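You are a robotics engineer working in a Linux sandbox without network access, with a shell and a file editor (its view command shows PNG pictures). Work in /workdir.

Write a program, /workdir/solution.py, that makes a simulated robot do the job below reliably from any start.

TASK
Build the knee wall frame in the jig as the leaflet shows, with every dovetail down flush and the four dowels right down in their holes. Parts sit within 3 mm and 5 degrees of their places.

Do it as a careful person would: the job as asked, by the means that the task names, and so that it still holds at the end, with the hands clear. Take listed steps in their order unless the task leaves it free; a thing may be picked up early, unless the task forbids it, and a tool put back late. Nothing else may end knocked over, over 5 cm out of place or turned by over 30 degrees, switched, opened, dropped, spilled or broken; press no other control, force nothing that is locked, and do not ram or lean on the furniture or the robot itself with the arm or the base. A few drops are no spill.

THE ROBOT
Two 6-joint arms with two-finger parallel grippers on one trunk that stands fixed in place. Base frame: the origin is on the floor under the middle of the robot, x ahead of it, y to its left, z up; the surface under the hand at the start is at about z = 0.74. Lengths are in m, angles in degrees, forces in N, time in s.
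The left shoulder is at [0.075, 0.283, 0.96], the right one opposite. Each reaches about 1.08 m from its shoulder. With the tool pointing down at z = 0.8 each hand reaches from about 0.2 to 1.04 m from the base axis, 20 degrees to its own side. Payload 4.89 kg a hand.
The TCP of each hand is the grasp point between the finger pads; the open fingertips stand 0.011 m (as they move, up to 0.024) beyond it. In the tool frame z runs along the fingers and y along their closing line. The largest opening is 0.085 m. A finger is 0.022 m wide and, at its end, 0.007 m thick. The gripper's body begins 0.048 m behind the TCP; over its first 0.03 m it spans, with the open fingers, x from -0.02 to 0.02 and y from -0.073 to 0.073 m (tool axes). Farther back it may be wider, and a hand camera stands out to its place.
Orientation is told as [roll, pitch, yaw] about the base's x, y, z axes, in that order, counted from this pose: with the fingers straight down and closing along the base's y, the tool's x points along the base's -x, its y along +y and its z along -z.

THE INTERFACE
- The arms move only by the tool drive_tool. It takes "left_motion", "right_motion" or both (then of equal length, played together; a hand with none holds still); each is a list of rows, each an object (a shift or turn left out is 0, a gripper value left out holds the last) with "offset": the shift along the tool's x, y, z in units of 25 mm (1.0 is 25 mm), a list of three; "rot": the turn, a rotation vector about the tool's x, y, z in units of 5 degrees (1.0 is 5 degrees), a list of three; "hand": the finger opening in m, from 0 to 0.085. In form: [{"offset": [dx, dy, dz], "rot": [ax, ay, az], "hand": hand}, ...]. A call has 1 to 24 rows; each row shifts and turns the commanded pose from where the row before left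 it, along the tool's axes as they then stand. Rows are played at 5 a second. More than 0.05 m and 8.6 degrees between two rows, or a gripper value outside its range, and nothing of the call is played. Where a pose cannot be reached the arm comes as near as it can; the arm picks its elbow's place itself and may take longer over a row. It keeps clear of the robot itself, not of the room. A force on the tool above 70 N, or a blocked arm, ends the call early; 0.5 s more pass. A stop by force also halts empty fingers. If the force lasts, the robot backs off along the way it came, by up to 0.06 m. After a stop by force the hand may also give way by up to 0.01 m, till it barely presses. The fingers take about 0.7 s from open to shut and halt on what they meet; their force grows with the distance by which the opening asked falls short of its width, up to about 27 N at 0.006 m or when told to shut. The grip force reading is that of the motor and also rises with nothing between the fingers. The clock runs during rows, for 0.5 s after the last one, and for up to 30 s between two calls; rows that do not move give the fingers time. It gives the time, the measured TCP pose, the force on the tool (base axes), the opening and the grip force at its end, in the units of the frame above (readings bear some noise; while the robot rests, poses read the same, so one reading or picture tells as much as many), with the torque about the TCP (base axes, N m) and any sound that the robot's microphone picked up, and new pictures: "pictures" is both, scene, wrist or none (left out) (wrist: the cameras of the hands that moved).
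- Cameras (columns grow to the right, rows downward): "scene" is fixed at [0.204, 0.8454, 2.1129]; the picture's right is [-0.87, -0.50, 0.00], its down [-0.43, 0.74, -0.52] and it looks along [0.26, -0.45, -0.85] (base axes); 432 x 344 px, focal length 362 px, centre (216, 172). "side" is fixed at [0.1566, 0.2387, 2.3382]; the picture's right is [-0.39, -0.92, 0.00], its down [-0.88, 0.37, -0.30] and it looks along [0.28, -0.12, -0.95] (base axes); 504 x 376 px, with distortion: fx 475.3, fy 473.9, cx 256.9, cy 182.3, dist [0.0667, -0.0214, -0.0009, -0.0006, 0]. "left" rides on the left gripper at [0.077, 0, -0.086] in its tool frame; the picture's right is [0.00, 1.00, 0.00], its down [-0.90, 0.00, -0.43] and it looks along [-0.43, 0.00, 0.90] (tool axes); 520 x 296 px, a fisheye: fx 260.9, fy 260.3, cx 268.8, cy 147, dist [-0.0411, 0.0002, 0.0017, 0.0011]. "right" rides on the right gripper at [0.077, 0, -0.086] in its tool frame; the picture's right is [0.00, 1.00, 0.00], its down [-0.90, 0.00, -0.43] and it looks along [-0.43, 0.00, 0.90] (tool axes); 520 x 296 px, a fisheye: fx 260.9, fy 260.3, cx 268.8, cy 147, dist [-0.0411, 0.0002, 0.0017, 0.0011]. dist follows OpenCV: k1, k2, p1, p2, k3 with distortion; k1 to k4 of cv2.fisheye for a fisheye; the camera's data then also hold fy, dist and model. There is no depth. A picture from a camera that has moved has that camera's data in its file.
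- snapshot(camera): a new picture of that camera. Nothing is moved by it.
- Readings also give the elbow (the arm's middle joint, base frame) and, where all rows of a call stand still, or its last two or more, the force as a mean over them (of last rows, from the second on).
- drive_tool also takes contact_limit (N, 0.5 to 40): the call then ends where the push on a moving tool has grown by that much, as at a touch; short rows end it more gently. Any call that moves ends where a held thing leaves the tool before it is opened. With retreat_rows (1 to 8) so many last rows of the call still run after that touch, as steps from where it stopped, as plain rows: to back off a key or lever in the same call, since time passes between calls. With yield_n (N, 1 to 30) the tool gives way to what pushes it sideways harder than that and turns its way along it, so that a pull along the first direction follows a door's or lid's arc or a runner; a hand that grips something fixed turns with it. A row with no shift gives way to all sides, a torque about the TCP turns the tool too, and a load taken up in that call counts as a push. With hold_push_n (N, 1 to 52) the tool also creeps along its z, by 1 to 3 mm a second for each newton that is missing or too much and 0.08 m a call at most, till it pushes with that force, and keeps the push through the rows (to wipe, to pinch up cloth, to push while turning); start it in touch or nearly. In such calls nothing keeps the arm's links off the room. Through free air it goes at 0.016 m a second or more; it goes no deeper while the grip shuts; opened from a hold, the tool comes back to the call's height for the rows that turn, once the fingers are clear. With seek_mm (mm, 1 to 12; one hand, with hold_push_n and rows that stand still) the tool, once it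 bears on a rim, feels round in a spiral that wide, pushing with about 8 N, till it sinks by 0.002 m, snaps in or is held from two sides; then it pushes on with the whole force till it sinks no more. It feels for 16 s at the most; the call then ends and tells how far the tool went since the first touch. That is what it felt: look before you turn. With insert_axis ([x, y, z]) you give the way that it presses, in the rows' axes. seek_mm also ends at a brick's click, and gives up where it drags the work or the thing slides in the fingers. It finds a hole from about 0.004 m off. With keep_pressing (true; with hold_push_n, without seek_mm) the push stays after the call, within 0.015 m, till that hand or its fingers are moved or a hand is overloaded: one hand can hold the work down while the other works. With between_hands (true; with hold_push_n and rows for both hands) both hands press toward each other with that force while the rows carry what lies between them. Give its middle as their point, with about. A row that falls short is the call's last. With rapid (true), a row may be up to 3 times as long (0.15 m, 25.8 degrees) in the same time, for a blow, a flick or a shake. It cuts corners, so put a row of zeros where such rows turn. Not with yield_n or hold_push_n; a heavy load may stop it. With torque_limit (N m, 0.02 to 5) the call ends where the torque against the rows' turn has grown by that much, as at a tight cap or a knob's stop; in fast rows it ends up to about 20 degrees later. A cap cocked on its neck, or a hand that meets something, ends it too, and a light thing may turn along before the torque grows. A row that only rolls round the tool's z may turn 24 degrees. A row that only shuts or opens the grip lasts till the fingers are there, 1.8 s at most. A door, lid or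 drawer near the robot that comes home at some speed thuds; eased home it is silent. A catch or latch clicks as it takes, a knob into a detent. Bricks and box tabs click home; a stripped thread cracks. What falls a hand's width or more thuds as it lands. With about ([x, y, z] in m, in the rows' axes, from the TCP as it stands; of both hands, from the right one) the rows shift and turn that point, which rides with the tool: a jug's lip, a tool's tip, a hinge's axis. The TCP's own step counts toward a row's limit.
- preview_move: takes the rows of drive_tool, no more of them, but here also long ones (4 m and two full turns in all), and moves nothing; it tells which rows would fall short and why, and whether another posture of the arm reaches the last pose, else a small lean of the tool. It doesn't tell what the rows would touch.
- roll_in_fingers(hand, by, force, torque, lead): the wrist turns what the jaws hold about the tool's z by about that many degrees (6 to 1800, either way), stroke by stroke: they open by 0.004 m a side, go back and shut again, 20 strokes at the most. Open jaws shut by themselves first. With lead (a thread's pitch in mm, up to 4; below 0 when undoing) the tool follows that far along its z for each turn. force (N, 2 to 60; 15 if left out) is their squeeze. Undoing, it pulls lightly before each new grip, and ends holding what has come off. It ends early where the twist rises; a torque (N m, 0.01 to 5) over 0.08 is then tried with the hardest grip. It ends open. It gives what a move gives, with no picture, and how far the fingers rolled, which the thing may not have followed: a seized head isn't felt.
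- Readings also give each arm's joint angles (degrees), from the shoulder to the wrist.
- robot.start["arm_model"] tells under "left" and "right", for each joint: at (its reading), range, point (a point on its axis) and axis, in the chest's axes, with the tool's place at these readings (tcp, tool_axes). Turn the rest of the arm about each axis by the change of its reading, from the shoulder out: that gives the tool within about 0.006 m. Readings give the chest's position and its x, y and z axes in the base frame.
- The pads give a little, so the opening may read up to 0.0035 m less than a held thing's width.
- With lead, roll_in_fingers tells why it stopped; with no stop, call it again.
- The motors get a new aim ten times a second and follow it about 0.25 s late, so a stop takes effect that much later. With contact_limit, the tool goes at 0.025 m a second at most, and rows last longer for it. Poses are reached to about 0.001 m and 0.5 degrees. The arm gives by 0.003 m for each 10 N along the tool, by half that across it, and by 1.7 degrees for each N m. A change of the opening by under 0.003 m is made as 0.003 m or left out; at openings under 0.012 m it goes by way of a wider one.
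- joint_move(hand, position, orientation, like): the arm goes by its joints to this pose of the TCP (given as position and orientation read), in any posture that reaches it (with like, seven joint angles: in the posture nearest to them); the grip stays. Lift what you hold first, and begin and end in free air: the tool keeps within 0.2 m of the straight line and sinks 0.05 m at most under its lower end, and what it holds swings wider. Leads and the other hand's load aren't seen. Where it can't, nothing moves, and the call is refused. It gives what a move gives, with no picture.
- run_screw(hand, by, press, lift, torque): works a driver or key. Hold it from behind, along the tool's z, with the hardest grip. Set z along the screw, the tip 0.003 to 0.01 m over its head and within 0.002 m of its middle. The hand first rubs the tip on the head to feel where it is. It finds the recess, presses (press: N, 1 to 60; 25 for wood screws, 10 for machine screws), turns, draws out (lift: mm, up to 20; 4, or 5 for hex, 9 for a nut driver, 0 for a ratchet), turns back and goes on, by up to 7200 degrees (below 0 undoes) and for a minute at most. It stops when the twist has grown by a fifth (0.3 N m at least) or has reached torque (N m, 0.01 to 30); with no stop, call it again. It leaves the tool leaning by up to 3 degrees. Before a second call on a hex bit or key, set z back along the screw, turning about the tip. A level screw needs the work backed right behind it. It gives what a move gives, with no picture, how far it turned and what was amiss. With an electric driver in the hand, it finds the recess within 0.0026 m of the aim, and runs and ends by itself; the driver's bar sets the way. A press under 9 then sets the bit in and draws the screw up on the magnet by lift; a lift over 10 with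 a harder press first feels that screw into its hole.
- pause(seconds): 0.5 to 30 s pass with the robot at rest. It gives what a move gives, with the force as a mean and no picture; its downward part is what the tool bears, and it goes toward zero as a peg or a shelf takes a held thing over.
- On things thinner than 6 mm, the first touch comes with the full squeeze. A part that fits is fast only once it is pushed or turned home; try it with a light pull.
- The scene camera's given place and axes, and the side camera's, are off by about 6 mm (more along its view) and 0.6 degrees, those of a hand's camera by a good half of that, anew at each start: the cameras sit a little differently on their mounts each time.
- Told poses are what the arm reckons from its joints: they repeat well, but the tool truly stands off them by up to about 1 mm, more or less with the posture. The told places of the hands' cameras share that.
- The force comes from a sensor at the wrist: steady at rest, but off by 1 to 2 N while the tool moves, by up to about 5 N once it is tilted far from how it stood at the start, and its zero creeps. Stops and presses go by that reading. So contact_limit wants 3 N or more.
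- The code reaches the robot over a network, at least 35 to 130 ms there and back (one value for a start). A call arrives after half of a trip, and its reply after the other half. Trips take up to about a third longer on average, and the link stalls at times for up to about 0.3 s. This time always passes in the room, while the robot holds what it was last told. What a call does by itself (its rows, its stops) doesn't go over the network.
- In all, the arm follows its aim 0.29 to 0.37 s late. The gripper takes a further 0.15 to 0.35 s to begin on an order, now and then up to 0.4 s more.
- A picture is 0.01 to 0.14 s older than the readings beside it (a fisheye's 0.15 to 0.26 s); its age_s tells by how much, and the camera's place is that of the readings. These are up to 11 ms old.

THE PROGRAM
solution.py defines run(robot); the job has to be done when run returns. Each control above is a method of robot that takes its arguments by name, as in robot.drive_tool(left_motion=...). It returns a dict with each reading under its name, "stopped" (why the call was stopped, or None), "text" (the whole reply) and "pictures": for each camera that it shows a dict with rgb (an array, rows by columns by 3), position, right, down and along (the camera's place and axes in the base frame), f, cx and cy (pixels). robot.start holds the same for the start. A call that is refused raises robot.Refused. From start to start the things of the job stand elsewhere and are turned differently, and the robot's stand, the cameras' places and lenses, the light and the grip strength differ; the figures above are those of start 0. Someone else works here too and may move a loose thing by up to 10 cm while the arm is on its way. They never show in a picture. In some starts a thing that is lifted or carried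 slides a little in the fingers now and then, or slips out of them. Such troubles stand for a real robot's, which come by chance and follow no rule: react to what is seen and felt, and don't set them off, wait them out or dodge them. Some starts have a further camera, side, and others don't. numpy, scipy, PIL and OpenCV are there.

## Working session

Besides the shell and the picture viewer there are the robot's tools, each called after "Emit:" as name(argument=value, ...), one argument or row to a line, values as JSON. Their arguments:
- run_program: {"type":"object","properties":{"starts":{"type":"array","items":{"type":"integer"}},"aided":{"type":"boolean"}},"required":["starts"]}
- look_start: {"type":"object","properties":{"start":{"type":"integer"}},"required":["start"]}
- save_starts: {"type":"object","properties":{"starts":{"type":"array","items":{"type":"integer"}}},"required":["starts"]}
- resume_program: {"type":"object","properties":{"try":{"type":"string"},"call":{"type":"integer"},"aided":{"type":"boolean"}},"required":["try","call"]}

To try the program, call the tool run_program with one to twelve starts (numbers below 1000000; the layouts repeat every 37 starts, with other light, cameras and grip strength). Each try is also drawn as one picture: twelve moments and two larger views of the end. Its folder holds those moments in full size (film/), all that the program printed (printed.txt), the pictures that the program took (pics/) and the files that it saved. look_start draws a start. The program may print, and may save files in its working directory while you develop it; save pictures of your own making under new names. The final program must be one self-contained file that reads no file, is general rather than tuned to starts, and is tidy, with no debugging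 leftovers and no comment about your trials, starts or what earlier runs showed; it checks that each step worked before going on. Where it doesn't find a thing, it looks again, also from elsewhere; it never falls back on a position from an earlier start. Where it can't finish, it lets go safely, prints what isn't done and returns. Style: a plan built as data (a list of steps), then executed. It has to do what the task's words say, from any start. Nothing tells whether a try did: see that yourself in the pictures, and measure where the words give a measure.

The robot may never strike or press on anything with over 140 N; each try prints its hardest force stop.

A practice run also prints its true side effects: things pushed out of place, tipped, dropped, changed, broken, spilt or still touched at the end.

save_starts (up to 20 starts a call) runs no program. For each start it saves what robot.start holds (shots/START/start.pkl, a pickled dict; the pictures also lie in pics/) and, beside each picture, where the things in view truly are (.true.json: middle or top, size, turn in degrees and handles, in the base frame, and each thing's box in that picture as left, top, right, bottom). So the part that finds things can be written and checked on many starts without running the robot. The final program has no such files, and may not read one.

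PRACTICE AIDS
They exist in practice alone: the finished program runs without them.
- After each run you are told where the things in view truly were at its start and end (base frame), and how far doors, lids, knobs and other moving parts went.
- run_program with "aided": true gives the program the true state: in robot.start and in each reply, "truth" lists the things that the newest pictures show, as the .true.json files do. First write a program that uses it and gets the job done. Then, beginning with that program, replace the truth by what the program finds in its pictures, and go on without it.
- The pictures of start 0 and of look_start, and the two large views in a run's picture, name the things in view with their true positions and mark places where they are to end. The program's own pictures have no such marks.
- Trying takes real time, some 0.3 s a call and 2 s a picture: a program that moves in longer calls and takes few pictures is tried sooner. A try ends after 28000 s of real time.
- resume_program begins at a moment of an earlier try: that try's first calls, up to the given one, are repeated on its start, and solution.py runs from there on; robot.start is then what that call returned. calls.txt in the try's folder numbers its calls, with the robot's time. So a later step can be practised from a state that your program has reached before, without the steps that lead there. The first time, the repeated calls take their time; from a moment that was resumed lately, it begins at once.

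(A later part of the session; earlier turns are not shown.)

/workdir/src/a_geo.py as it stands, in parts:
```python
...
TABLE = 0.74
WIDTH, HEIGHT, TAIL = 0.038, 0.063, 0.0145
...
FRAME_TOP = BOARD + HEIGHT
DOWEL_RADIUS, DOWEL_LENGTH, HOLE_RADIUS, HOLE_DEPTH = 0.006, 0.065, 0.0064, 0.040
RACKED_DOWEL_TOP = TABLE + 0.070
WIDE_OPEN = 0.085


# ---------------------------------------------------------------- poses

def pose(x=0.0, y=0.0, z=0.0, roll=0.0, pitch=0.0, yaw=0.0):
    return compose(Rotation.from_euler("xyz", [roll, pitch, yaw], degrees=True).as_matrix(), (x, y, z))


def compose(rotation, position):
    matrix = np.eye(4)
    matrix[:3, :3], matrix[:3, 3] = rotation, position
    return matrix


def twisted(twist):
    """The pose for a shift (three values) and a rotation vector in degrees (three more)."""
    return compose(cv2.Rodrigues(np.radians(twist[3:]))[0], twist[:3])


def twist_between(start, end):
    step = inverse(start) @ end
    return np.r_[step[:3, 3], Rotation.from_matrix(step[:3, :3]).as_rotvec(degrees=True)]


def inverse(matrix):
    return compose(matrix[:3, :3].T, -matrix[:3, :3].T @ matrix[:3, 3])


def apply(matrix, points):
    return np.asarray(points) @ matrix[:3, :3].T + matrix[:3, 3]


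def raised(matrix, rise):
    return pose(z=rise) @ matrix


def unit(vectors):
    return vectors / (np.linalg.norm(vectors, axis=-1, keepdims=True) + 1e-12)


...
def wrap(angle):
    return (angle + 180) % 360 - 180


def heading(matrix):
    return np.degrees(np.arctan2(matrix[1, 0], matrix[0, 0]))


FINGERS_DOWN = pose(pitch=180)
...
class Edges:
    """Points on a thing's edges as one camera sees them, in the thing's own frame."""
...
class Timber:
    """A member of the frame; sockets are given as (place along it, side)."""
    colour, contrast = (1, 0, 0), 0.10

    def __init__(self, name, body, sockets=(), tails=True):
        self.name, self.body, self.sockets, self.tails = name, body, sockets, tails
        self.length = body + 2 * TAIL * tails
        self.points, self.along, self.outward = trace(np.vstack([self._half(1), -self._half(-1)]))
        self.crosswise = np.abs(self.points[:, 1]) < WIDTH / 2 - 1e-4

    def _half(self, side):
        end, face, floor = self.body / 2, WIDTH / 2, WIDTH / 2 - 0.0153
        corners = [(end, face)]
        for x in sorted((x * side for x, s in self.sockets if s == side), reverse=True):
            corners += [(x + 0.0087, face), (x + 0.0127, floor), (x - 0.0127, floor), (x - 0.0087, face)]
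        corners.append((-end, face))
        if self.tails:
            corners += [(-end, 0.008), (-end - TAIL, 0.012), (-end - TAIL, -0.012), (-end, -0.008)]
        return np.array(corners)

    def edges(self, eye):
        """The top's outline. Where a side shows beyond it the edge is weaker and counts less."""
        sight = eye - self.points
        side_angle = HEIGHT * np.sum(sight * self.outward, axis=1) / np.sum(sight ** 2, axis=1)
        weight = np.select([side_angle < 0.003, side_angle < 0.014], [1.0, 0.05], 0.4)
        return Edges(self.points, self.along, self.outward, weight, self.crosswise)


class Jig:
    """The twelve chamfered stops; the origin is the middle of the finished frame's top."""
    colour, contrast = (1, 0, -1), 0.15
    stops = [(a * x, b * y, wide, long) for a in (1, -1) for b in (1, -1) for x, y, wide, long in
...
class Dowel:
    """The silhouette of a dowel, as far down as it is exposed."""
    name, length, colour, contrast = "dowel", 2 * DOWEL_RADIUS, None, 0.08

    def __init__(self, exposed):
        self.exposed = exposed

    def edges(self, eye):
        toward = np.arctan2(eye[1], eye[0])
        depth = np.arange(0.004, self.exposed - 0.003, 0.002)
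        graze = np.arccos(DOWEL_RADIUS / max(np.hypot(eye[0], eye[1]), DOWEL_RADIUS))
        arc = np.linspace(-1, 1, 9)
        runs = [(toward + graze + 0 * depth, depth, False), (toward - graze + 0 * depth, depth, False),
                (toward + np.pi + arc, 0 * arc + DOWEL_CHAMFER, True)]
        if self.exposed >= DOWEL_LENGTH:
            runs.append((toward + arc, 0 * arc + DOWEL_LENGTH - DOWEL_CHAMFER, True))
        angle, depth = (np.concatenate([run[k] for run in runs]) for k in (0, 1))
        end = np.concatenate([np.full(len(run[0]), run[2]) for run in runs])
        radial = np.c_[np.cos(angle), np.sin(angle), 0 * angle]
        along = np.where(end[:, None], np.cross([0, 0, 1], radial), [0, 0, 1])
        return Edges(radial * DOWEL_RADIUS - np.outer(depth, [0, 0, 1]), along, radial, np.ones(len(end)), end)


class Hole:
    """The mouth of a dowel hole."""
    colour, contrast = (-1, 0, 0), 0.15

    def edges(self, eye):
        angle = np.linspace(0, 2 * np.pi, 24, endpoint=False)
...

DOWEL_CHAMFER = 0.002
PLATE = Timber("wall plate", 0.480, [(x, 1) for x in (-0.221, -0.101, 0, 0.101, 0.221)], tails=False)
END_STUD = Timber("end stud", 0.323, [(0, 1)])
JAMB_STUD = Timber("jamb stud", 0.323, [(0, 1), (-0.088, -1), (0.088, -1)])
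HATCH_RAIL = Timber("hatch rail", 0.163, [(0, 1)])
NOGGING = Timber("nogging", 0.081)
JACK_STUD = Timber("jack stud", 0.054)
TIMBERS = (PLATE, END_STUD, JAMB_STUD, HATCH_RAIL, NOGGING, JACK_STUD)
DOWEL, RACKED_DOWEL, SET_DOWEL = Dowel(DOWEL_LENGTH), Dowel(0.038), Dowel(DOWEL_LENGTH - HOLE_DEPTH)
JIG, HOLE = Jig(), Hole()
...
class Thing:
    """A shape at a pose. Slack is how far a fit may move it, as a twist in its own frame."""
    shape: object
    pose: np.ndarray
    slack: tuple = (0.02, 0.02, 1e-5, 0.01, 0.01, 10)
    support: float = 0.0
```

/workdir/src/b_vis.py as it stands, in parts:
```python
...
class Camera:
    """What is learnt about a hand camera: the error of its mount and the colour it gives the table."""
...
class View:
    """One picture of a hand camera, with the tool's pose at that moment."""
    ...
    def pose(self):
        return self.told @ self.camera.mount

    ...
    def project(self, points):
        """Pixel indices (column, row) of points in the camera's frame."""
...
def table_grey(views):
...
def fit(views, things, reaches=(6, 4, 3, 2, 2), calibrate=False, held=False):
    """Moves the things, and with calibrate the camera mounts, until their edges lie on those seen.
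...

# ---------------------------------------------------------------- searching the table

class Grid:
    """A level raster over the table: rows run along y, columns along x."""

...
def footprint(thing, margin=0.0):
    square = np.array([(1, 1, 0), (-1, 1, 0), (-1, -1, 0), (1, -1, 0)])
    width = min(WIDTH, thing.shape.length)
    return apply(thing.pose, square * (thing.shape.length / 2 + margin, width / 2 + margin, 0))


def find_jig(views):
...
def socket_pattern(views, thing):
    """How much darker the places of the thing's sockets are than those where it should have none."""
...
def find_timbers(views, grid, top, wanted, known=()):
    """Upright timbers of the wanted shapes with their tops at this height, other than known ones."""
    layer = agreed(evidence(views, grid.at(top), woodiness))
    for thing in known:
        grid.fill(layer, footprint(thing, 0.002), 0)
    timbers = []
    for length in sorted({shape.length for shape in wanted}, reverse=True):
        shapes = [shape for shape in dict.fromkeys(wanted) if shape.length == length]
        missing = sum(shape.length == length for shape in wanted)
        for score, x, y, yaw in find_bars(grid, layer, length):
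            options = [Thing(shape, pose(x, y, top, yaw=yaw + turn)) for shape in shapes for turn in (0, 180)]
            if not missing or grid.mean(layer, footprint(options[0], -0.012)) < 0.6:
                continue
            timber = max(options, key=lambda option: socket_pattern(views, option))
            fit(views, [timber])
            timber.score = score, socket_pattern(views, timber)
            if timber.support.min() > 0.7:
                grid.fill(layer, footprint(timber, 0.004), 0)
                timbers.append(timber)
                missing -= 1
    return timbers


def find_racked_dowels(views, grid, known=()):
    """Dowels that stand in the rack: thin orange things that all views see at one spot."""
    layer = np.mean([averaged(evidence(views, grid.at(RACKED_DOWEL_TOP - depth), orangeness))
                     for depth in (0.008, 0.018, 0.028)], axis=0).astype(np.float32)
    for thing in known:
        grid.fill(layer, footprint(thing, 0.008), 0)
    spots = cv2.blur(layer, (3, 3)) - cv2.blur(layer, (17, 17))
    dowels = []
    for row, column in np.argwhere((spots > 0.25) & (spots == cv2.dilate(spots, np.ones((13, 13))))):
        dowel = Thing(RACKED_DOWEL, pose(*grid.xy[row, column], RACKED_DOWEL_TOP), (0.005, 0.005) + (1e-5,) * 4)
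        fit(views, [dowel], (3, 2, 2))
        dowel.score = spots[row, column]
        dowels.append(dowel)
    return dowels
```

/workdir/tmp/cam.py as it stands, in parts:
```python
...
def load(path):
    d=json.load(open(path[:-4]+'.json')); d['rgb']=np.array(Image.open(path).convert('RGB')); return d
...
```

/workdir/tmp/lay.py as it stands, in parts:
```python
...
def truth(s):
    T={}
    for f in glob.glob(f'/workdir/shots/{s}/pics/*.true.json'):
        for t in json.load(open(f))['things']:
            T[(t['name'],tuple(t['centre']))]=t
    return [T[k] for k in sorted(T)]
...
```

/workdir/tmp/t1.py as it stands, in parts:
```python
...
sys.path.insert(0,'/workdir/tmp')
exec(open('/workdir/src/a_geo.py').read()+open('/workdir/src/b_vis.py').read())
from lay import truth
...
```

```bash
cd /workdir && python3 - <<'E'
import pickle,numpy as np
st=pickle.load(open('shots/0/start.pkl','rb'))
print(st['arm_model']['left']); print(st['arm_model']['right']); print([k for k in st])
E
sed -n '/== right dowel/,$p' runs/005_start0/printed.txt | cut -c1-200 | grep -v truth | head -16; grep -n "==" runs/005_start0/printed.txt | tail -5
```

```text
{'at': [-6.14, 10.26, 0.0, 91.29, 101.55, 89.97, -6.13], 'range': [[-170.0, 170.0], [-95.0, 112.0], [0.0, 0.0], [2.0, 164.0], [-66.0, 273.0], [-170.0, 170.0], [-175.0, 175.0]], 'point': [[0.06, 0.42, 0.0], [0.0748, 0.2828, 0.0], [0.0748, 0.2828, 0.0], [0.136, 0.4211, 0.4182], [0.5179, 0.4622, 0.3397], [0.5315, 0.3359, 0.3397], [0.6309, 0.3465, 0.2397]], 'axis': [[0.0, 0.0, -1.0], [-0.1069, 0.9943, 0.0], [0.0, 0.0, 0.0], [-0.1069, 0.9943, 0.0], [0.1069, -0.9943, 0.0], [0.9943, 0.1069, 0.0], [-0.0001, 0.0005, 1.0]], 'slides': [False, False, False, False, False, False, False], 'tcp': [0.6309, 0.3465, 0.0977], 'tool_axes': [[-1.0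, -0.0001, -0.0001], [-0.0001, 1.0, -0.0005], [0.0001, -0.0005, -1.0]]}
{'at': [1.35, 14.94, 0.0, 84.07, 99.08, 89.97, 1.34], 'range': [[-170.0, 170.0], [-95.0, 112.0], [0.0, 0.0], [2.0, 164.0], [-66.0, 273.0], [-170.0, 170.0], [-175.0, 175.0]], 'point': [[0.06, -0.42, 0.0], [0.0567, -0.282, 0.0], [0.0567, -0.282, 0.0], [0.1694, -0.4104, 0.4106], [0.5565, -0.4013, 0.3492], [0.5535, -0.2743, 0.3492], [0.6535, -0.2719, 0.2493]], 'axis': [[0.0, 0.0, 1.0], [-0.0236, 0.9997, 0.0], [0.0, 0.0, 0.0], [-0.0236, 0.9997, 0.0], [0.0236, -0.9997, 0.0], [-0.9997, -0.0236, -0.0011], [0.0011, 0.0005, -1.0]], 'slides': [False, False, False, False, False, False, False], 'tcp': [0.6537, -0.2718, 0.1072], 'tool_axes': [[-1.0, -0.0002, -0.0011], [-0.0002, 1.0, 0.0005], [0.0011, 0.0005, -1.0]]}
['stopped', 'text', 't', 'left_position', 'left_orientation', 'left_contact_force', 'left_wrist_torque', 'left_finger_gap', 'left_grasp_force', 'left_joint angles', 'left_elbow', 'right_position', 'right_orientation', 'right_contact_force', 'right_wrist_torque', 'right_finger_gap', 'right_grasp_force', 'right_joint angles', 'right_elbow', 'chest position', 'chest axes', 'pictures', 'arm_model']
122:== left rail 219.54776287078857
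137:== right nog 246.3698649406433
153:== right rail 280.1214408874512
168:== right jack 313.6053137779236
183:== left jack 342.9988443851471
```

```bash
cd /workdir && python3 - <<'E'
s=open('src/a_geo.py').read()
s=s.replace('''        return Edges(self.points, self.along, self.outward, weight, self.crosswise)
''','''        return Edges(self.points, self.along, self.outward, weight, self.crosswise)

    @staticmethod
    def grasp(tilt):
        return pose(z=-0.012 * np.cos(np.radians(tilt)) ** 2, pitch=tilt) @ FINGERS_DOWN
''')
s=s.replace('''    colour, contrast = (1, 0, 0), 0.10

    def __init__(self, name, body, sockets=(), tails=True):
        self.name, self.body, self.sockets, self.tails = name, body, sockets, tails
''','''    colour, contrast = (1, 0, 0), 0.10
    width, height, opening, grasp_turns, push = WIDTH, HEIGHT, 0.049, (0, 180), 11

    def __init__(self, name, body, sockets=(), tails=True):
        self.name, self.body, self.sockets, self.tails = name, body, sockets, tails
        self.place_turns = (0,) if sockets else (0, 180)
''')
s=s.replace('''    name, length, colour, contrast = "dowel", 2 * DOWEL_RADIUS, None, 0.08
''','''    name, colour, contrast = "dowel", None, 0.08
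    length = width = 2 * DOWEL_RADIUS
    height, opening, push = DOWEL_LENGTH, 0.028, 7
    grasp_turns, place_turns = (0, 30, -30, 150, -150, 180), (0, 30, -30, 60, -60)
''')
s=s.replace('''np.ones(len(end)), end)
''','''np.ones(len(end)), end)

    @staticmethod
    def grasp(tilt):
        """So shallow that the fingertips clear the frame when the dowel is right down."""
        depth = 0.0225 - 0.010 * np.cos(np.radians(tilt)) - 0.011 * abs(np.sin(np.radians(tilt)))
        return pose(z=-depth, pitch=tilt) @ FINGERS_DOWN @ pose(z=-0.014)
''')
s=s.replace("DOWEL_CHAMFER = 0.002\n","")
s=s.replace("DOWEL_RADIUS, DOWEL_LENGTH, HOLE_RADIUS, HOLE_DEPTH = 0.006, 0.065, 0.0064, 0.040","DOWEL_RADIUS, DOWEL_LENGTH, DOWEL_CHAMFER = 0.006, 0.065, 0.002\nHOLE_RADIUS, HOLE_DEPTH = 0.0064, 0.040")
s=s.replace('''    slack: tuple = (0.02, 0.02, 1e-5, 0.01, 0.01, 10)
    support: float = 0.0
''','''    slack: tuple = (0.02, 0.02, 1e-5, 0.01, 0.01, 10)
    support: tuple = (0.0, 0.0)


# ---------------------------------------------------------------- the plan

@dataclass(eq=False)
class Step:
    """One part to set, with its place relative to the middle of the frame's top."""
    shape: object
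    x: float
    y: float
    yaw: float = 0.0

    def __str__(self):
        return f"{self.shape.name} at ({self.x:+.3f}, {self.y:+.3f}) in the jig"


def build_plan():
    """The leaflet's order. A timber's sockets (the jamb's single one) face its own +y."""
    return [
        Step(PLATE, 0.181, 0, 90), Step(PLATE, -0.181, 0, -90),
        Step(END_STUD, 0, -0.221, 0), Step(END_STUD, 0, 0.221, 180),
        Step(JAMB_STUD, 0, -0.101, 180), Step(JAMB_STUD, 0, 0.101, 0),
        Step(NOGGING, 0, -0.161, 90), Step(NOGGING, 0, 0.161, 90),
        Step(HATCH_RAIL, 0.088, 0, -90), Step(HATCH_RAIL, -0.088, 0, 90),
        Step(JACK_STUD, 0.1345, 0, 0), Step(JACK_STUD, -0.1345, 0, 0),
        Step(DOWEL, -0.1882, 0.161), Step(DOWEL, -0.1882, -0.161),
        Step(DOWEL, 0.1882, 0.161), Step(DOWEL, 0.1882, -0.161),
    ]
''')
open('src/a_geo.py','w').write(s)
s=open('src/b_vis.py').read()
s=s.replace('''    width = min(WIDTH, thing.shape.length)
    return apply(thing.pose, square * (thing.shape.length / 2 + margin, width / 2 + margin, 0))''','''    return apply(thing.pose, square * (thing.shape.length / 2 + margin, thing.shape.width / 2 + margin, 0))''')
s=s.replace('''        dowel.score = spots[row, column]
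        dowels.append(dowel)
''','''        if dowel.support[0] > 0.65:
            dowels.append(dowel)
''').replace("spots > 0.25","spots > 0.45")
s=s.replace('''            timber.score = score, socket_pattern(views, timber)
''','').replace("for score, x, y, yaw in find_bars","for _, x, y, yaw in find_bars").replace("timber.support.min()","min(timber.support)")
s=s.replace('''

# ---------------------------------------------------------------- searching the table
''','''

def scan_grip(view, thing):
    """Tries the ways in which a held thing can have slid between the pads and keeps the best."""
    image = cv2.GaussianBlur(view.image, (0, 0), 2)
    edges = thing.shape.edges(apply(inverse(thing.pose), view.pose[:3, 3]))
    in_tool = inverse(view.tool) @ thing.pose
    near = np.abs(edges.points[:, 0]) < 0.12
    sides = [apply(in_tool, (edges.points + k * 0.0012 * edges.outward)[near]) for k in (1, -1)]
    shifts = np.array(list(product(np.arange(-0.03, 0.031, 0.0015), (0,), np.arange(-0.012, 0.025, 0.002))))
    to_camera, best = inverse(view.pose) @ view.tool, (0.0, np.eye(4))
    for pitch in np.arange(-30, 31, 2):
        outer, inner = (view.project(apply(to_camera, apply(pose(pitch=pitch), side) + shifts[:, None]))
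                        for side in sides)
        seen = cv2.remap(view.field, outer, None, cv2.INTER_NEAREST)
        step = cv2.remap(image, outer, None, cv2.INTER_LINEAR) - cv2.remap(image, inner, None, cv2.INTER_LINEAR)
        strength = np.tanh(np.linalg.norm(step, axis=2) / 0.4) * seen
        score = sum(strength[:, group].sum(axis=1) / (seen[:, group].sum(axis=1) + 3)
                    for group in (edges.crosswise[near], ~edges.crosswise[near]))
        if score.max() > best[0]:
            best = score.max(), pose(*shifts[score.argmax()], pitch=pitch)
    thing.pose = view.tool @ best[1] @ in_tool


# ---------------------------------------------------------------- searching the table
''')
open('src/b_vis.py','w').write(s)
E
cat > src/c_arm.py <<'E'


# ---------------------------------------------------------------- arms

class Setback(Exception):
    """A step did not go as it should."""


def yaw_and_lean(tool):
    """Splits the tool's orientation into a turn about the vertical and a lean (a rotation vector)."""
    x, y, z, w = Rotation.from_matrix((tool @ FINGERS_DOWN)[:3, :3]).as_quat()
    yaw = np.degrees(2 * np.arctan2(z, w))
    return yaw, twist_between(pose(yaw=yaw), tool @ FINGERS_DOWN)[3:]


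class Arm:
    """One arm with its gripper and camera. Both arms share the robot's latest reply."""

    def __init__(self, robot, name, reply):
        self.robot, self.name, self.reply = robot, name, reply
        self.side = 1 if name == "left" else -1
        self.camera = Camera(np.eye(4), np.ones(3))
        model = robot.start["arm_model"][name]
        self.real_joints = np.any(model["axis"], axis=1)
        self.axes = unit(np.array(model["axis"])[self.real_joints])
        self.pivots = np.array(model["point"])[self.real_joints] + reply["chest position"]
        self.rest = np.array(model["at"])[self.real_joints]
        self.limits = np.array(model["range"])[self.real_joints] + (4, -4)
        self.limits[2, 0] = 18
        self.rest_tool = compose(np.array(model["tool_axes"]).T, np.add(model["tcp"], reply["chest position"]))

    def reading(self, name):
        return self.reply[f"{self.name}_{name}"]

    @property
    def tool(self):
        return pose(*self.reading("position"), *self.reading("orientation")) @ FINGERS_DOWN

    def joints_for(self, tool):
        """Joint angles for a tool pose, and whether they reach it within their limits."""
        joints, weight = self.rest.copy(), np.array([1, 1, 1, 0.005, 0.005, 0.005])
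        for _ in range(30):
            chain, axes, pivots = np.eye(4), [], []
            for axis, pivot, angle in zip(self.axes, self.pivots, joints - self.rest):
                axes.append(chain[:3, :3] @ axis)
                pivots.append(apply(chain, pivot))
                turn = cv2.Rodrigues(axis * np.radians(angle))[0]
                chain = chain @ compose(turn, pivot - turn @ pivot)
            now = chain @ self.rest_tool
            error = (twist_between(now, tool).reshape(2, 3) @ now[:3, :3].T).ravel() * weight
            if np.abs(error).max() < 2e-4:
                break
            jacobian = np.c_[np.radians(np.cross(axes, now[:3, 3] - pivots)), axes].T * weight[:, None]
            change = np.linalg.solve(jacobian.T @ jacobian + 3e-8 * np.eye(6), jacobian.T @ error)
            joints += change * min(1, 30 / np.abs(change).max())
            joints[2] = max(joints[2], 3)
        joints[5] = wrap(joints[5])
        within = np.all((joints > self.limits[:, 0]) & (joints < self.limits[:, 1]))
        return joints, bool(within and np.abs(error).max() < 2e-4)

    def reaches(self, *tools):
        return all(self.joints_for(tool)[1] for tool in tools)

    def _path(self, start, goal, stride):
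        """Poses on a straight line, turning the way round that the last joint allows."""
        (yaw, lean), (goal_yaw, goal_lean) = yaw_and_lean(start), yaw_and_lean(goal)
        sense = -np.sign(self.axes[5] @ self.rest_tool[:3, 2])
        wrist_turn = sense * (self.joints_for(goal)[0][5] - self.joints_for(start)[0][5])
        turn, shift = wrist_turn + wrap(goal_yaw - yaw - wrist_turn), goal[:3, 3] - start[:3, 3]
        count = max(np.linalg.norm(shift) / stride, np.hypot(turn, np.linalg.norm(goal_lean - lean)) / 7.5, 1)
        return [pose(*start[:3, 3] + k * shift, yaw=yaw + k * turn)
                @ twisted(np.r_[0, 0, 0, lean + k * (goal_lean - lean)]) @ FINGERS_DOWN
                for k in np.linspace(0, 1, int(np.ceil(count)) + 1)[1:]]

    def _drive(self, rows, **options):
        try:
            self.reply.update(self.robot.drive_tool(**{f"{self.name}_motion": rows}, **options))
        except self.robot.Refused as refusal:
            raise Setback(f"the {self.name} arm refused a move: {refusal}") from refusal
        return self.reply["stopped"]

    def _follow(self, goals, stride, opening=None, **options):
        """Goes through the goals and tells why it stopped early, if it did."""
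        path = [self.tool]
        for goal in goals:
            path += self._path(path[-1], goal, stride)
        twists = [twist_between(*pair) for pair in zip(path, path[1:] + path[-1:])]
        rows = [{"offset": (twist[:3] / 0.025).tolist(), "rot": (twist[3:] / 5).tolist()} for twist in twists]
        if opening is not None:
            rows[0]["hand"] = opening
        for first in range(0, len(rows), 24):
            stopped = self._drive(rows[first:first + 24], **options)
            if stopped:
                return stopped
        return None

    def move(self, *goals, stride=0.04, opening=None):
        stopped = self._follow(goals, stride, opening)
        if stopped:
            raise Setback(f"the {self.name} arm was stopped: {stopped}")

    def settle(self, goal):
        """Moves to the goal and takes up what error is left."""
        for _ in range(3):
            self.move(goal, stride=0.02)
            error = np.abs(twist_between(self.tool, goal))
            if error[:3].max() < 0.0007 and error[3:].max() < 0.4:
                return
        if error[:3].max() > 0.003 or error[3:].max() > 1.5:
            raise Setback(f"the {self.name} arm does not get to its goal")

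    def feel(self, goal, force, stride=0.003):
        """Moves gently toward the goal and tells whether something stopped it."""
        return bool(self._follow([goal], stride, contact_limit=force))

    def set_fingers(self, opening):
        self._drive([{"hand": opening}, {}])

    def look(self):
        self._drive([{}], pictures="wrist")
        return View(self.camera, self.reply["pictures"][self.name], self.tool, self.reading("finger_gap"))

    def rise(self):
        if self.tool[2, 3] < TRAVEL_HEIGHT - 0.01:
            goal = raised(self.tool, TRAVEL_HEIGHT - self.tool[2, 3])
            while not self.reaches(goal) and goal[0, 3] > 0.6:
                goal = pose(x=-0.02) @ goal
            self.move(raised(self.tool, min(0.04, goal[2, 3] - self.tool[2, 3])), goal)

    def look_from(self, x, y, z, yaw, tilt):
        """Takes a picture with the camera at this place."""
        self.rise()
        self.move(pose(x, y, z, pitch=tilt, yaw=yaw) @ FINGERS_DOWN @ pose(-0.077, 0, 0.086), opening=WIDE_OPEN)
        return self.look()

    def park(self):
        goal = pose(0.35, 0.62 * self.side, 1.1) @ FINGERS_DOWN
        if np.linalg.norm(self.tool[:3, 3] - goal[:3, 3]) > 0.03:
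            self.rise()
            self.move(goal)
E
cat > src/d_job.py <<'E'


# ---------------------------------------------------------------- the job

@dataclass(eq=False)
class Route:
    """How to bring a part to its place: the arm, its pose at the grasp, and the part's two poses."""
    cost: float
    arm: Arm
    part: Thing
    grasp: np.ndarray
    grip: np.ndarray
    seat: np.ndarray


def backed_off(tool, distance):
    return tool @ pose(z=-distance)


def lowest_point(shape, matrix):
    return apply(matrix, [(k * shape.length / 2, 0, -shape.height) for k in (1, -1)])[:, 2].min()


class Builder:
    def __init__(self, robot, plan):
        reply = dict(robot.start)
        self.arms = [Arm(robot, name, reply) for name in ("right", "left")]
        self.todo, self.done = list(plan), []
        self.jig, self.loose, self.carrying = None, [], None

    # Finding things

    def use(self, arm):
        for other in self.arms:
            if other is not arm:
                other.park()
        return arm

    def sweep(self, arm):
        """Pictures of the jig and of the arm's own side of the table."""
        side, middle = arm.side, 0.05 + 0.45 * arm.side
        stations = [(0.55, 0.05 + 0.1 * side, 1.24, 0, 20), (0.76, middle - 0.2 * side, 1.2, 0, 5),
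                    (0.72, middle + 0.1 * side, 1.2, 0, 5), (0.65, middle - 0.05 * side, 1.15, 0, 20),
                    (0.45, middle + 0.18 * side, 1.22, 0, 15), (0.42, middle - 0.1 * side, 1.22, 0, 20),
                    (0.62, middle - 0.05 * side, 1.15, 90 * side, 15)]
        views = [self.use(arm).look_from(*station) for station in stations]
        arm.camera.grey = table_grey(views)
        return views

    def study_jig(self, arm):
        """Close pictures of the stops from opposite sides, which show up the camera's mounting error."""
        views = []
        for x, yaws in ((-0.181, (90, -90)), (0.181, (-90, 90))):
            middle = apply(self.jig.pose, (x, 0.19 * arm.side, 0))
            views += [arm.look_from(middle[0], middle[1] - 0.077 * np.sign(yaw), 1.0, yaw, 5) for yaw in yaws]
        return views

    def survey(self):
        views = []
        for arm in self.arms:
            views += self.sweep(arm)
            self.jig = self.jig or find_jig(views)
            if self.jig:
                views += self.study_jig(arm)
        if not self.jig:
            raise Setback("the jig is not to be seen")
        fit(views, [self.jig], (12, 8, 8, 6, 4, 3, 2), calibrate=True)
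        self.take_stock(views)
        timbers = [part for part in self.loose if isinstance(part.shape, Timber)]
        fit(views, [self.jig] + timbers, (4, 3, 2, 2, 2), calibrate=True)
        if min(self.jig.support) < 0.6:
            self.jig = None
            raise Setback("the jig does not look as it should")

    def take_stock(self, views):
        grid = Grid((0.72, 0.03), (0.5, 0.87))
        wanted = [step.shape for step in self.todo if isinstance(step.shape, Timber)]
        timbers = find_timbers(views, grid, TABLE + HEIGHT, wanted)
        self.loose = timbers + find_racked_dowels(views, grid, timbers)

    def search(self):
        self.take_stock([view for arm in self.arms for view in self.sweep(arm)])

    # Choosing a way

    def seat(self, step):
        rise = DOWEL_LENGTH - HOLE_DEPTH if step.shape is DOWEL else 0
        return self.jig.pose @ pose(step.x, step.y, rise, yaw=step.yaw)

    def carry_height(self, shape):
        """The height of a carried part's top at which it clears all that stands in the jig."""
        return FRAME_TOP + shape.height + (0.04 if shape is DOWEL else 0.022)

    def clears_leaflet(self, tool):
        """The leaflet leans back on its stand behind the jig's left half."""
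        x, y, z = apply(inverse(self.jig.pose) @ tool, HAND_OUTLINE).T
        return not np.any((y > 0.05) & (y < 0.52) & (z < 0.19) & (x > 0.305 + 0.45 * (z + FRAME_TOP - TABLE)))

    def route(self, part, step):
        """The most upright grasp with which one arm can both take the part and set it."""
        shape, options = step.shape, []
        for arm, turn, tilt, roll in product(self.arms, shape.grasp_turns, range(-20, 51, 10), (0, 10, -10, 18, -18)):
            if not (roll and shape is DOWEL):
                grip = inverse(pose(yaw=turn) @ shape.grasp(tilt))
                grasp = part.pose @ inverse(grip) @ pose(roll=roll)
                stretch = np.linalg.norm(grasp[:2, 3] - arm.pivots[0, :2])
                cost = abs(tilt) + 6 * abs(roll) + 20 * stretch + abs(wrap(heading(grasp) + 180)) / 40
                options.append((cost, arm, grasp, grip))
        for cost, arm, grasp, grip in sorted(options, key=lambda option: option[0]):
            lift = self.carry_height(shape) - part.pose[2, 3]
            if np.linalg.norm(backed_off(grasp, 0.14)[:3, 3] - arm.pivots[0]) > 1.0 or not self.clears_leaflet(grasp):
                continue
            if not arm.reaches(raised(grasp, 0.02), self.lifted(arm, grasp, lift), backed_off(grasp, LOOK_BACK)):
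                continue
            seats = [self.seat(step) @ pose(yaw=turn) for turn in shape.place_turns]
            for seat in sorted(seats, key=lambda seat: abs(wrap(heading(seat @ inverse(grip)) + 180))):
                tool = seat @ inverse(grip)
                if self.clears_leaflet(tool) and arm.reaches(raised(tool, 0.09), tool, backed_off(tool, LOOK_BACK)):
                    haul = np.linalg.norm(seat[:2, 3] - part.pose[:2, 3])
                    swing = abs(wrap(heading(seat) - heading(part.pose)))
                    return Route(cost + 20 * haul + swing / 30, arm, part, grasp, grip, seat)
        return None

    @staticmethod
    def lifted(arm, grasp, lift):
        """Straight above the grasp, or as little nearer to the robot as its reach demands."""
        inward = unit((arm.pivots[0] - grasp[:3, 3]) * (1, 1, 0))
        goals = [pose(*inward * nearer) @ raised(grasp, lift) for nearer in (0, 0.015, 0.03)]
        return next((goal for goal in goals if arm.reaches(goal)), goals[-1])

    def choose(self, step):
        """The part for this step, such that its twin can still be set as well."""
        parts = [part for part in self.loose if part.shape.name == step.shape.name]
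        twins = [other for other in self.todo if other is not step and other.shape is step.shape]
        routes = [route for route in (self.route(part, step) for part in parts) if route]
        if not routes:
            raise Setback(f"no {step.shape.name} is in sight and in reach")
        if len(parts) == 2 and len(twins) == 1:
            for route in routes:
                rest = self.route(parts[route.part is parts[0]], twins[0])
                route.cost += rest.cost if rest else 1000
        return min(routes, key=lambda route: route.cost)

    # Handling a part

    def fetch(self, step):
        route = self.choose(step)
        arm, part, shape = self.use(route.arm), route.part, step.shape
        arm.rise()
        arm.move(backed_off(route.grasp, LOOK_BACK), opening=shape.opening)
        last_seen = part.pose
        fit([arm.look()], [part], (8, 6, 4, 3, 2, 2))
        if part.support[0] < 0.7 or part.support[1] < (0.3 if shape is DOWEL else 0.7):
            self.loose.remove(part)
            raise Setback(f"the {shape.name} is no longer where it was")
        route.grasp = part.pose @ inverse(last_seen) @ route.grasp
        arm.settle(backed_off(route.grasp, 0.045))
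        if arm.feel(route.grasp, 8, stride=0.005):
            arm.move(backed_off(arm.tool, 0.05))
            raise Setback(f"the fingers met something on the way to the {shape.name}")
        arm.set_fingers(0)
        self.carrying = route
        self.check_hold()
        if shape is DOWEL:
            route.grip = centred(inverse(arm.tool) @ part.pose)
        else:
            self.measure_grip()
        arm.move(raised(route.grasp, 0.03), stride=0.01)
        self.check_hold()
        arm.move(self.lifted(arm, route.grasp, self.carry_height(shape) - part.pose[2, 3]), stride=0.02)
        self.check_hold()

    def check_hold(self):
        route = self.carrying
        if abs(route.arm.reading("finger_gap") - route.part.shape.width) > 0.004:
            raise Setback(f"the {route.part.shape.name} is not in the fingers")

    def measure_grip(self):
        """Finds how the part sits in the fingers, and returns the picture."""
        route = self.carrying
        view = route.arm.look()
        self.check_hold()
        shape = DOWEL if route.part.shape.name == DOWEL.name else route.part.shape
        held = Thing(shape, view.tool @ route.grip, (0.003, 0.0005, 0.003, 0.3, 3, 0.3))
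        fit([view], [held], (6, 4, 3, 2, 2), held=True)
        if min(held.support) < 0.6:
            scan_grip(view, held)
            fit([view], [held], (6, 4, 3, 2, 2), held=True)
        if min(held.support) < 0.4:
            raise Setback(f"the {shape.name} cannot be made out in the fingers")
        route.grip = centred(inverse(view.tool) @ held.pose)
        return view

    def holding_at(self, matrix):
        return matrix @ inverse(self.carrying.grip)

    def carry(self, step):
        """Brings the part over its place, first away from the leaflet if it lay beside it."""
        route = self.carrying
        goal = raised(route.seat, self.carry_height(step.shape) - route.seat[2, 3])
        if step.shape is DOWEL:
            goal = goal @ pose(*-0.025 * unit(inverse(route.grip)[:3, 0] * (1, 1, 0)))
        overhang = route.arm.tool[0, 3] - self.jig.pose[0, 3] - 0.4 + step.shape.length
        detour = [pose(x=-min(overhang, 0.15)) @ route.arm.tool] if overhang > 0.02 and step.shape is not DOWEL else []
        route.arm.move(*detour, self.holding_at(goal), stride=0.03)
        self.check_hold()

    def insert(self, step):
        route, shape = self.carrying, step.shape
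        arm, view = route.arm, self.measure_grip()
        if shape is DOWEL:
            hole = Thing(HOLE, raised(route.seat, HOLE_DEPTH - DOWEL_LENGTH), (0.003, 0.003) + (1e-5,) * 4)
            fit([view], [hole], (5, 3, 2, 2))
            if min(hole.support) > 0.6:
                route.seat = raised(hole.pose, DOWEL_LENGTH - HOLE_DEPTH)
        travel = {DOWEL: HOLE_DEPTH, PLATE: 0.025}.get(shape, HEIGHT)
        arm.settle(self.holding_at(raised(route.seat, travel + 0.005)))
        arm.feel(self.holding_at(raised(route.seat, -0.004)), shape.push)
        self.measure_grip()
        if not self.is_seated(shape, arm.tool @ route.grip, route.seat):
            arm.move(raised(arm.tool, self.carry_height(shape) - (arm.tool @ route.grip)[2, 3]), stride=0.01)
            raise Setback(f"the {shape.name} did not go right down")

    @staticmethod
    def is_seated(shape, matrix, seat):
        ends = np.array([(k * shape.length / 2, 0, 0) for k in (1, -1)])
        error = np.abs(apply(matrix, ends) - apply(seat, ends)).max(axis=0)
        return error[:2].max() < 0.004 and error[2] < 0.003

    def release(self):
        route, self.carrying = self.carrying, None
        route.part.pose = route.arm.tool @ route.grip
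        route.arm.set_fingers(route.part.shape.opening)
        route.arm.move(backed_off(route.arm.tool, 0.04), backed_off(route.arm.tool, LOOK_BACK), stride=0.02)
        return route

    def set_part(self, step):
        if not self.carrying:
            self.fetch(step)
        self.carry(step)
        self.insert(step)
        route = self.release()
        shape = SET_DOWEL if step.shape is DOWEL else step.shape
        seen = Thing(shape, route.seat, (0.001, 0.001, 0.005, 0.3, 1, 0.5))
        fit([route.arm.look()], [seen], (4, 3, 2, 2))
        self.loose.remove(route.part)

    def recover(self):
        route = self.carrying
        if route and abs(route.arm.reading("finger_gap") - route.part.shape.width) > 0.004:
            self.carrying = None
            self.loose.remove(route.part)
            route.arm.set_fingers(route.part.shape.opening)
        if not self.carrying:
            self.search()

    def attempt(self, action, *arguments):
        for _ in range(ATTEMPTS):
            try:
                action(*arguments)
                return True
            except Setback as setback:
                print(f"Setback: {setback}.")
            try:
                self.recover()
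            except Setback as setback:
                print(f"Setback while recovering: {setback}.")
        return False

    def build(self):
        if self.attempt(self.survey):
            while self.todo and self.attempt(self.set_part, self.todo[0]):
                self.done.append(self.todo.pop(0))
        if self.carrying:
            self.release()
        for arm in self.arms:
            arm.park()


def centred(grip):
    """The pads centre a held thing and square it up; it keeps its shift along them and its tilt."""
    across = grip[:3, 1]
    return grip


def run(robot):
    builder = Builder(robot, build_plan())
    builder.build()
    for step in builder.todo:
        print(f"Not done: {step}.")
    if not builder.todo:
        print("The frame is built and dowelled.")
E
```

```text
(no output)
```

```bash
cd /workdir && df -h . | tail -1 && python3 - <<'E'
s=open('src/a_geo.py').read()
s=s.replace("width, height, opening, grasp_turns, push = WIDTH, HEIGHT, 0.049, (0, 180), 11","width, height, opening, push = WIDTH, HEIGHT, 0.049, 11")
s=s.replace("self.place_turns = (0,) if sockets else (0, 180)","self.symmetries = (0,) if sockets else (0, 180)")
s=s.replace("    grasp_turns, place_turns = (0, 30, -30, 150, -150, 180), (0, 30, -30, 60, -60)\n","    symmetries = (0, 25, -25, 50, -50)\n")
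s=s.replace("WIDE_OPEN = 0.085\n","""WIDE_OPEN = 0.085
TRAVEL_HEIGHT = TABLE + 0.19
LOOK_BACK = 0.14
ATTEMPTS = 6
HAND_OUTLINE = np.array([*product((-0.015, 0.015), (-0.04, 0.04), (0.024,)),
                         *product((-0.025, 0.025), (-0.075, 0.075), (-0.048,)),
                         *product((-0.05, 0.1), (-0.05, 0.05), (-0.07, -0.15))])
""")
open('src/a_geo.py','w').write(s)
s=open('src/d_job.py').read()
s=s.replace('''    part: Thing
    grasp: np.ndarray
''','''    part: Thing
    start: np.ndarray
    grasp: np.ndarray
''')
s=s.replace('''        for arm, turn, tilt, roll in product(self.arms, shape.grasp_turns, range(-20, 51, 10), (0, 10, -10, 18, -18)):
            if not (roll and shape is DOWEL):
                grip = inverse(pose(yaw=turn) @ shape.grasp(tilt))
                grasp = part.pose @ inverse(grip) @ pose(roll=roll)
                stretch = np.linalg.norm(grasp[:2, 3] - arm.pivots[0, :2])
                cost = abs(tilt) + 6 * abs(roll) + 20 * stretch + abs(wrap(heading(grasp) + 180)) / 40
                options.append((cost, arm, grasp, grip))
        for cost, arm, grasp, grip in sorted(options, key=lambda option: option[0]):
''','''        turns, rolls = (shape.symmetries, (0,)) if shape is DOWEL else ((0,), (0, 10, -10, 18, -18))
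        for arm, turn, flip, tilt, roll in product(self.arms, turns, (0, 180), range(-20, 51, 10), rolls):
            start, grip = part.pose @ pose(yaw=turn), inverse(pose(yaw=flip) @ shape.grasp(tilt))
            grasp = start @ inverse(grip) @ pose(roll=roll)
            stretch = np.linalg.norm(grasp[:2, 3] - arm.pivots[0, :2])
            cost = abs(tilt) + 6 * abs(roll) + 20 * stretch + abs(wrap(heading(grasp) + 180)) / 40
            options.append((cost, arm, start, grasp, grip))
        for cost, arm, start, grasp, grip in sorted(options, key=lambda option: option[0]):
''')
s=s.replace("shape.place_turns","shape.symmetries")
s=s.replace("heading(seat) - heading(part.pose)","heading(seat) - heading(start)")
s=s.replace("arm, part, grasp, grip, seat)","arm, part, start, grasp, grip, seat)")
s=s.replace('''        arm.move(backed_off(route.grasp, LOOK_BACK), opening=shape.opening)
        last_seen = part.pose
''','''        above = backed_off(route.grasp, LOOK_BACK)
        arm.move(*self.round_leaflet(above, shape), above, opening=shape.opening)
        part.pose = route.start
''').replace("inverse(last_seen)","inverse(route.start)")
s=s.replace('''        overhang = route.arm.tool[0, 3] - self.jig.pose[0, 3] - 0.4 + step.shape.length
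        detour = [pose(x=-min(overhang, 0.15)) @ route.arm.tool] if overhang > 0.02 and step.shape is not DOWEL else []
        route.arm.move(*detour, self.holding_at(goal), stride=0.03)
''','''        tool = route.arm.tool
        detour = self.round_leaflet(tool, step.shape) if np.linalg.norm((tool @ route.grip - goal)[:2, 3]) > 0.05 else []
        route.arm.move(*detour, self.holding_at(goal), stride=0.03)
''')
s=s.replace('''    def route(self, part, step):''','''    def round_leaflet(self, tool, shape):
        """A waypoint, if one is needed, from which the hand and the part can swing clear of the leaflet."""
        overhang = apply(inverse(self.jig.pose), tool[:3, 3])[0] + max(shape.length / 2, 0.1) - 0.29
        return [pose(x=-overhang) @ tool] if overhang > 0.01 and shape is not DOWEL else []

    def route(self, part, step):''')
s=s.replace('''    across = grip[:3, 1]
    return grip
''','''    across, up = np.array([0, np.sign(grip[1, 1]), 0]), unit(grip[:3, 2] * (1, 0, 1))
    return compose(np.c_[np.cross(across, up), across, up], grip[:3, 3] * (1, 0, 1))
''')
s=s.replace('''def lowest_point(shape, matrix):
    return apply(matrix, [(k * shape.length / 2, 0, -shape.height) for k in (1, -1)])[:, 2].min()


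''','')
open('src/d_job.py','w').write(s)
E
cat > src/devtail.py <<'E'


# ======== development logging
import pickle as _pk, time as _tm, traceback as _tb, builtins as _bi
_LOG, _REC = [], []
def _log(*a): _LOG.append(' '.join(str(x) for x in a))
def _f(v, k=1000, n=1): return '[' + ' '.join(f'{x*k:.{n}f}' for x in np.ravel(v)) + ']'
def _p(m): return _f(m[:3, 3]) + _f(Rotation.from_matrix(m[:3, :3]).as_euler('xyz', degrees=True), 1)
class _Proxy:
    def __init__(s, r): s.r, s.start, s.Refused, s.n = r, r.start, r.Refused, 0
    def __getattr__(s, name):
        def call(**kw):
            s.n += 1
            try: R = getattr(s.r, name)(**kw)
            except s.Refused as e:
                _REC.append(str(e)); _log(f'#{s.n} REFUSED', e); raise
            c = dict(R); c['pictures'] = {k: {a: b for a, b in v.items() if a != 'rgb'} for k, v in (R.get('pictures') or {}).items()}; _REC.append(c)
            h = 'left' if 'left_motion' in kw else 'right'
            o = {k: v for k, v in kw.items() if 'motion' not in k}
            if 'pictures' in o: _log(f'#{s.n} pic {h}', [(t['name'][:5], t['centre'], t['yaw'], t['tilt']) for t in R.get('truth', []) if np.linalg.norm(np.subtract(t['centre'], R[h + '_position'])[:2]) < 0.06] or '')
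            else: _log(f'#{s.n} {h[0]} t{R["t"]:.0f} n{len(kw.get(h + "_motion", []))}', _f(R[h + '_position']), _f(R[h + '_orientation'], 1), 'F' + _f(R[h + '_contact_force'], 1), 'T' + _f(R[h + '_wrist_torque'], 1, 2), f'g{R[h + "_finger_gap"]*1000:.1f}', o or '', R['stopped'] or '')
            return R
        return call
_fit = fit
_quiet = [0]
def fit(views, things, *a, **k):
    P = [t.pose for t in things]; _fit(views, things, *a, **k)
    if k.get('calibrate'): _log('   calib', _p(things[0].pose), _f(things[0].support, 1, 2), [_f(twist_between(np.eye(4), c.mount) * [1e3, 1e3, 1e3, 1, 1, 1], 1, 2) for c in dict.fromkeys(v.camera for v in views)])
    elif not _quiet[0]:
        for t, p in zip(things, P):
            _log('   fit', 'held' if k.get('held') else '', getattr(t.shape, 'name', type(t.shape).__name__), 'moved', _f(twist_between(p, t.pose) * [1e3, 1e3, 1e3, 1, 1, 1], 1, 2), 'sup', _f(t.support, 1, 2), _p(t.pose), ('tool ' + _p(inverse(views[0].tool) @ t.pose)) if k.get('held') else '')
def _wrap(cls, name, before=None, after=None):
    old = getattr(cls, name)
    def new(s, *a, **k):
        if before: before(s, *a)
        r = old(s, *a, **k)
        if after: after(s, r, *a)
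        return r
    setattr(cls, name, new)
def _q(n): _quiet[0] += n
_wrap(Builder, 'take_stock', lambda s, *a: _q(1), lambda s, r, *a: (_q(-1), _log('   stock', '; '.join(t.shape.name[:5] + _p(t.pose) for t in s.loose))))
_wrap(Builder, 'set_part', lambda s, st: _log('==', st))
_wrap(Builder, 'choose', None, lambda s, r, st: _log('   route', r.arm.name, 'cost', round(r.cost), 'grip', _p(r.grip), 'grasp', _p(r.grasp @ FINGERS_DOWN), 'seat', _p(r.seat)))
def print(*a): _log('!!', *a); _bi.print(*[str(x)[:150] for x in a])
_run = run
def run(robot):
    t0 = _tm.process_time()
    try: _run(_Proxy(robot))
    except BaseException: _log(_tb.format_exc()); _bi.print(_tb.format_exc()[-600:])
    finally:
        _log('cpu', round(_tm.process_time() - t0))
        open('log.txt', 'w').write('\n'.join(_LOG) + '\n')
        st = dict(robot.start); st['pictures'] = {}
        _pk.dump((st, _REC), open('rec.pkl', 'wb'))
E
cat > mk.sh <<'E'
#!/bin/bash
cd /workdir; cat src/a_geo.py src/b_vis.py src/c_arm.py src/d_job.py > main.py
if [ "$1" = final ]; then cp main.py solution.py; else cat main.py src/devtail.py > solution.py; fi
python3 -m py_compile solution.py && wc -l main.py
E
chmod +x mk.sh; ./mk.sh
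cat > tmp/t3.py <<'E'
import sys,pickle,time
sys.path.insert(0,'/workdir/tmp')
exec(open('/workdir/main.py').read())
from lay import truth
class R: pass
NM={s.name.split()[-1] if s is NOGGING else s.name:s for s in TIMBERS}
rng=np.random.default_rng(int(sys.argv[1]))
for s in range(37):
    r=R(); r.start=pickle.load(open(f'/workdir/shots/{s}/start.pkl','rb')); b=Builder(r,build_plan()); T=truth(s)
    d=min([t['centre'] for t in T if 'dowel' in t['name']],key=lambda c:c[1]); b.jig=Thing(JIG,pose(d[0]-0.27,d[1]+0.198,FRAME_TOP))
    for t in T:
        if 'dowel' in t['name']: b.loose.append(Thing(RACKED_DOWEL,pose(*t['centre'][:2],0.81)))
        else: b.loose.append(Thing([v for k,v in NM.items() if k in t['name']][0],pose(*t['centre'][:2],0.803,yaw=t['yaw']+180*rng.integers(2))))
    out=[]; t0=time.time()
    for arm in b.arms:
        arm.look_from=lambda x,y,z,yaw,tilt,arm=arm: arm.reaches(pose(x, y, z, pitch=tilt, yaw=yaw) @ FINGERS_DOWN @ pose(-0.077, 0, 0.086))
        arm.park=lambda:0
        table_grey=lambda v:0
        ok=b.sweep(arm)+b.study_jig(arm)
        if not all(ok): out.append(f'views {arm.name} {ok}')
    while b.todo:
        st=b.todo[0]
        try:
            ro=b.choose(st); b.loose.remove(ro.part)
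            yaw,lean=yaw_and_lean(ro.grasp)
            if np.abs(lean).max()>1 or ro.cost>500: out.append(f'{st.shape.name[:4]}:{ro.arm.name[0]} y{wrap(yaw):.0f} l{lean[0]:.0f},{lean[1]:.0f}'+(' TWIN' if ro.cost>500 else ''))
        except Setback as e: out.append('FAIL '+str(st))
        b.todo.pop(0)
    print(s,round(time.time()-t0),' | '.join(out))
E
python3 tmp/t3.py 0
```

```text
/dev/vda        252G  1.8G   80G   3% /
1010 main.pyTraceback (most recent call last):
  File "<string>", line 652, in _drive
AttributeError: 'R' object has no attribute 'drive_tool'

During handling of the above exception, another exception occurred:

Traceback (most recent call last):
  File "/workdir/tmp/t3.py", line 19, in <module>
    ok=b.sweep(arm)+b.study_jig(arm)
       ~~~~~~~^^^^^
  File "<string>", line 758, in sweep
  File "<string>", line 748, in use
  File "<string>", line 715, in park
  File "<string>", line 673, in move
  File "<string>", line 667, in _follow
  File "<string>", line 653, in _drive
AttributeError: 'R' object has no attribute 'Refused'
```

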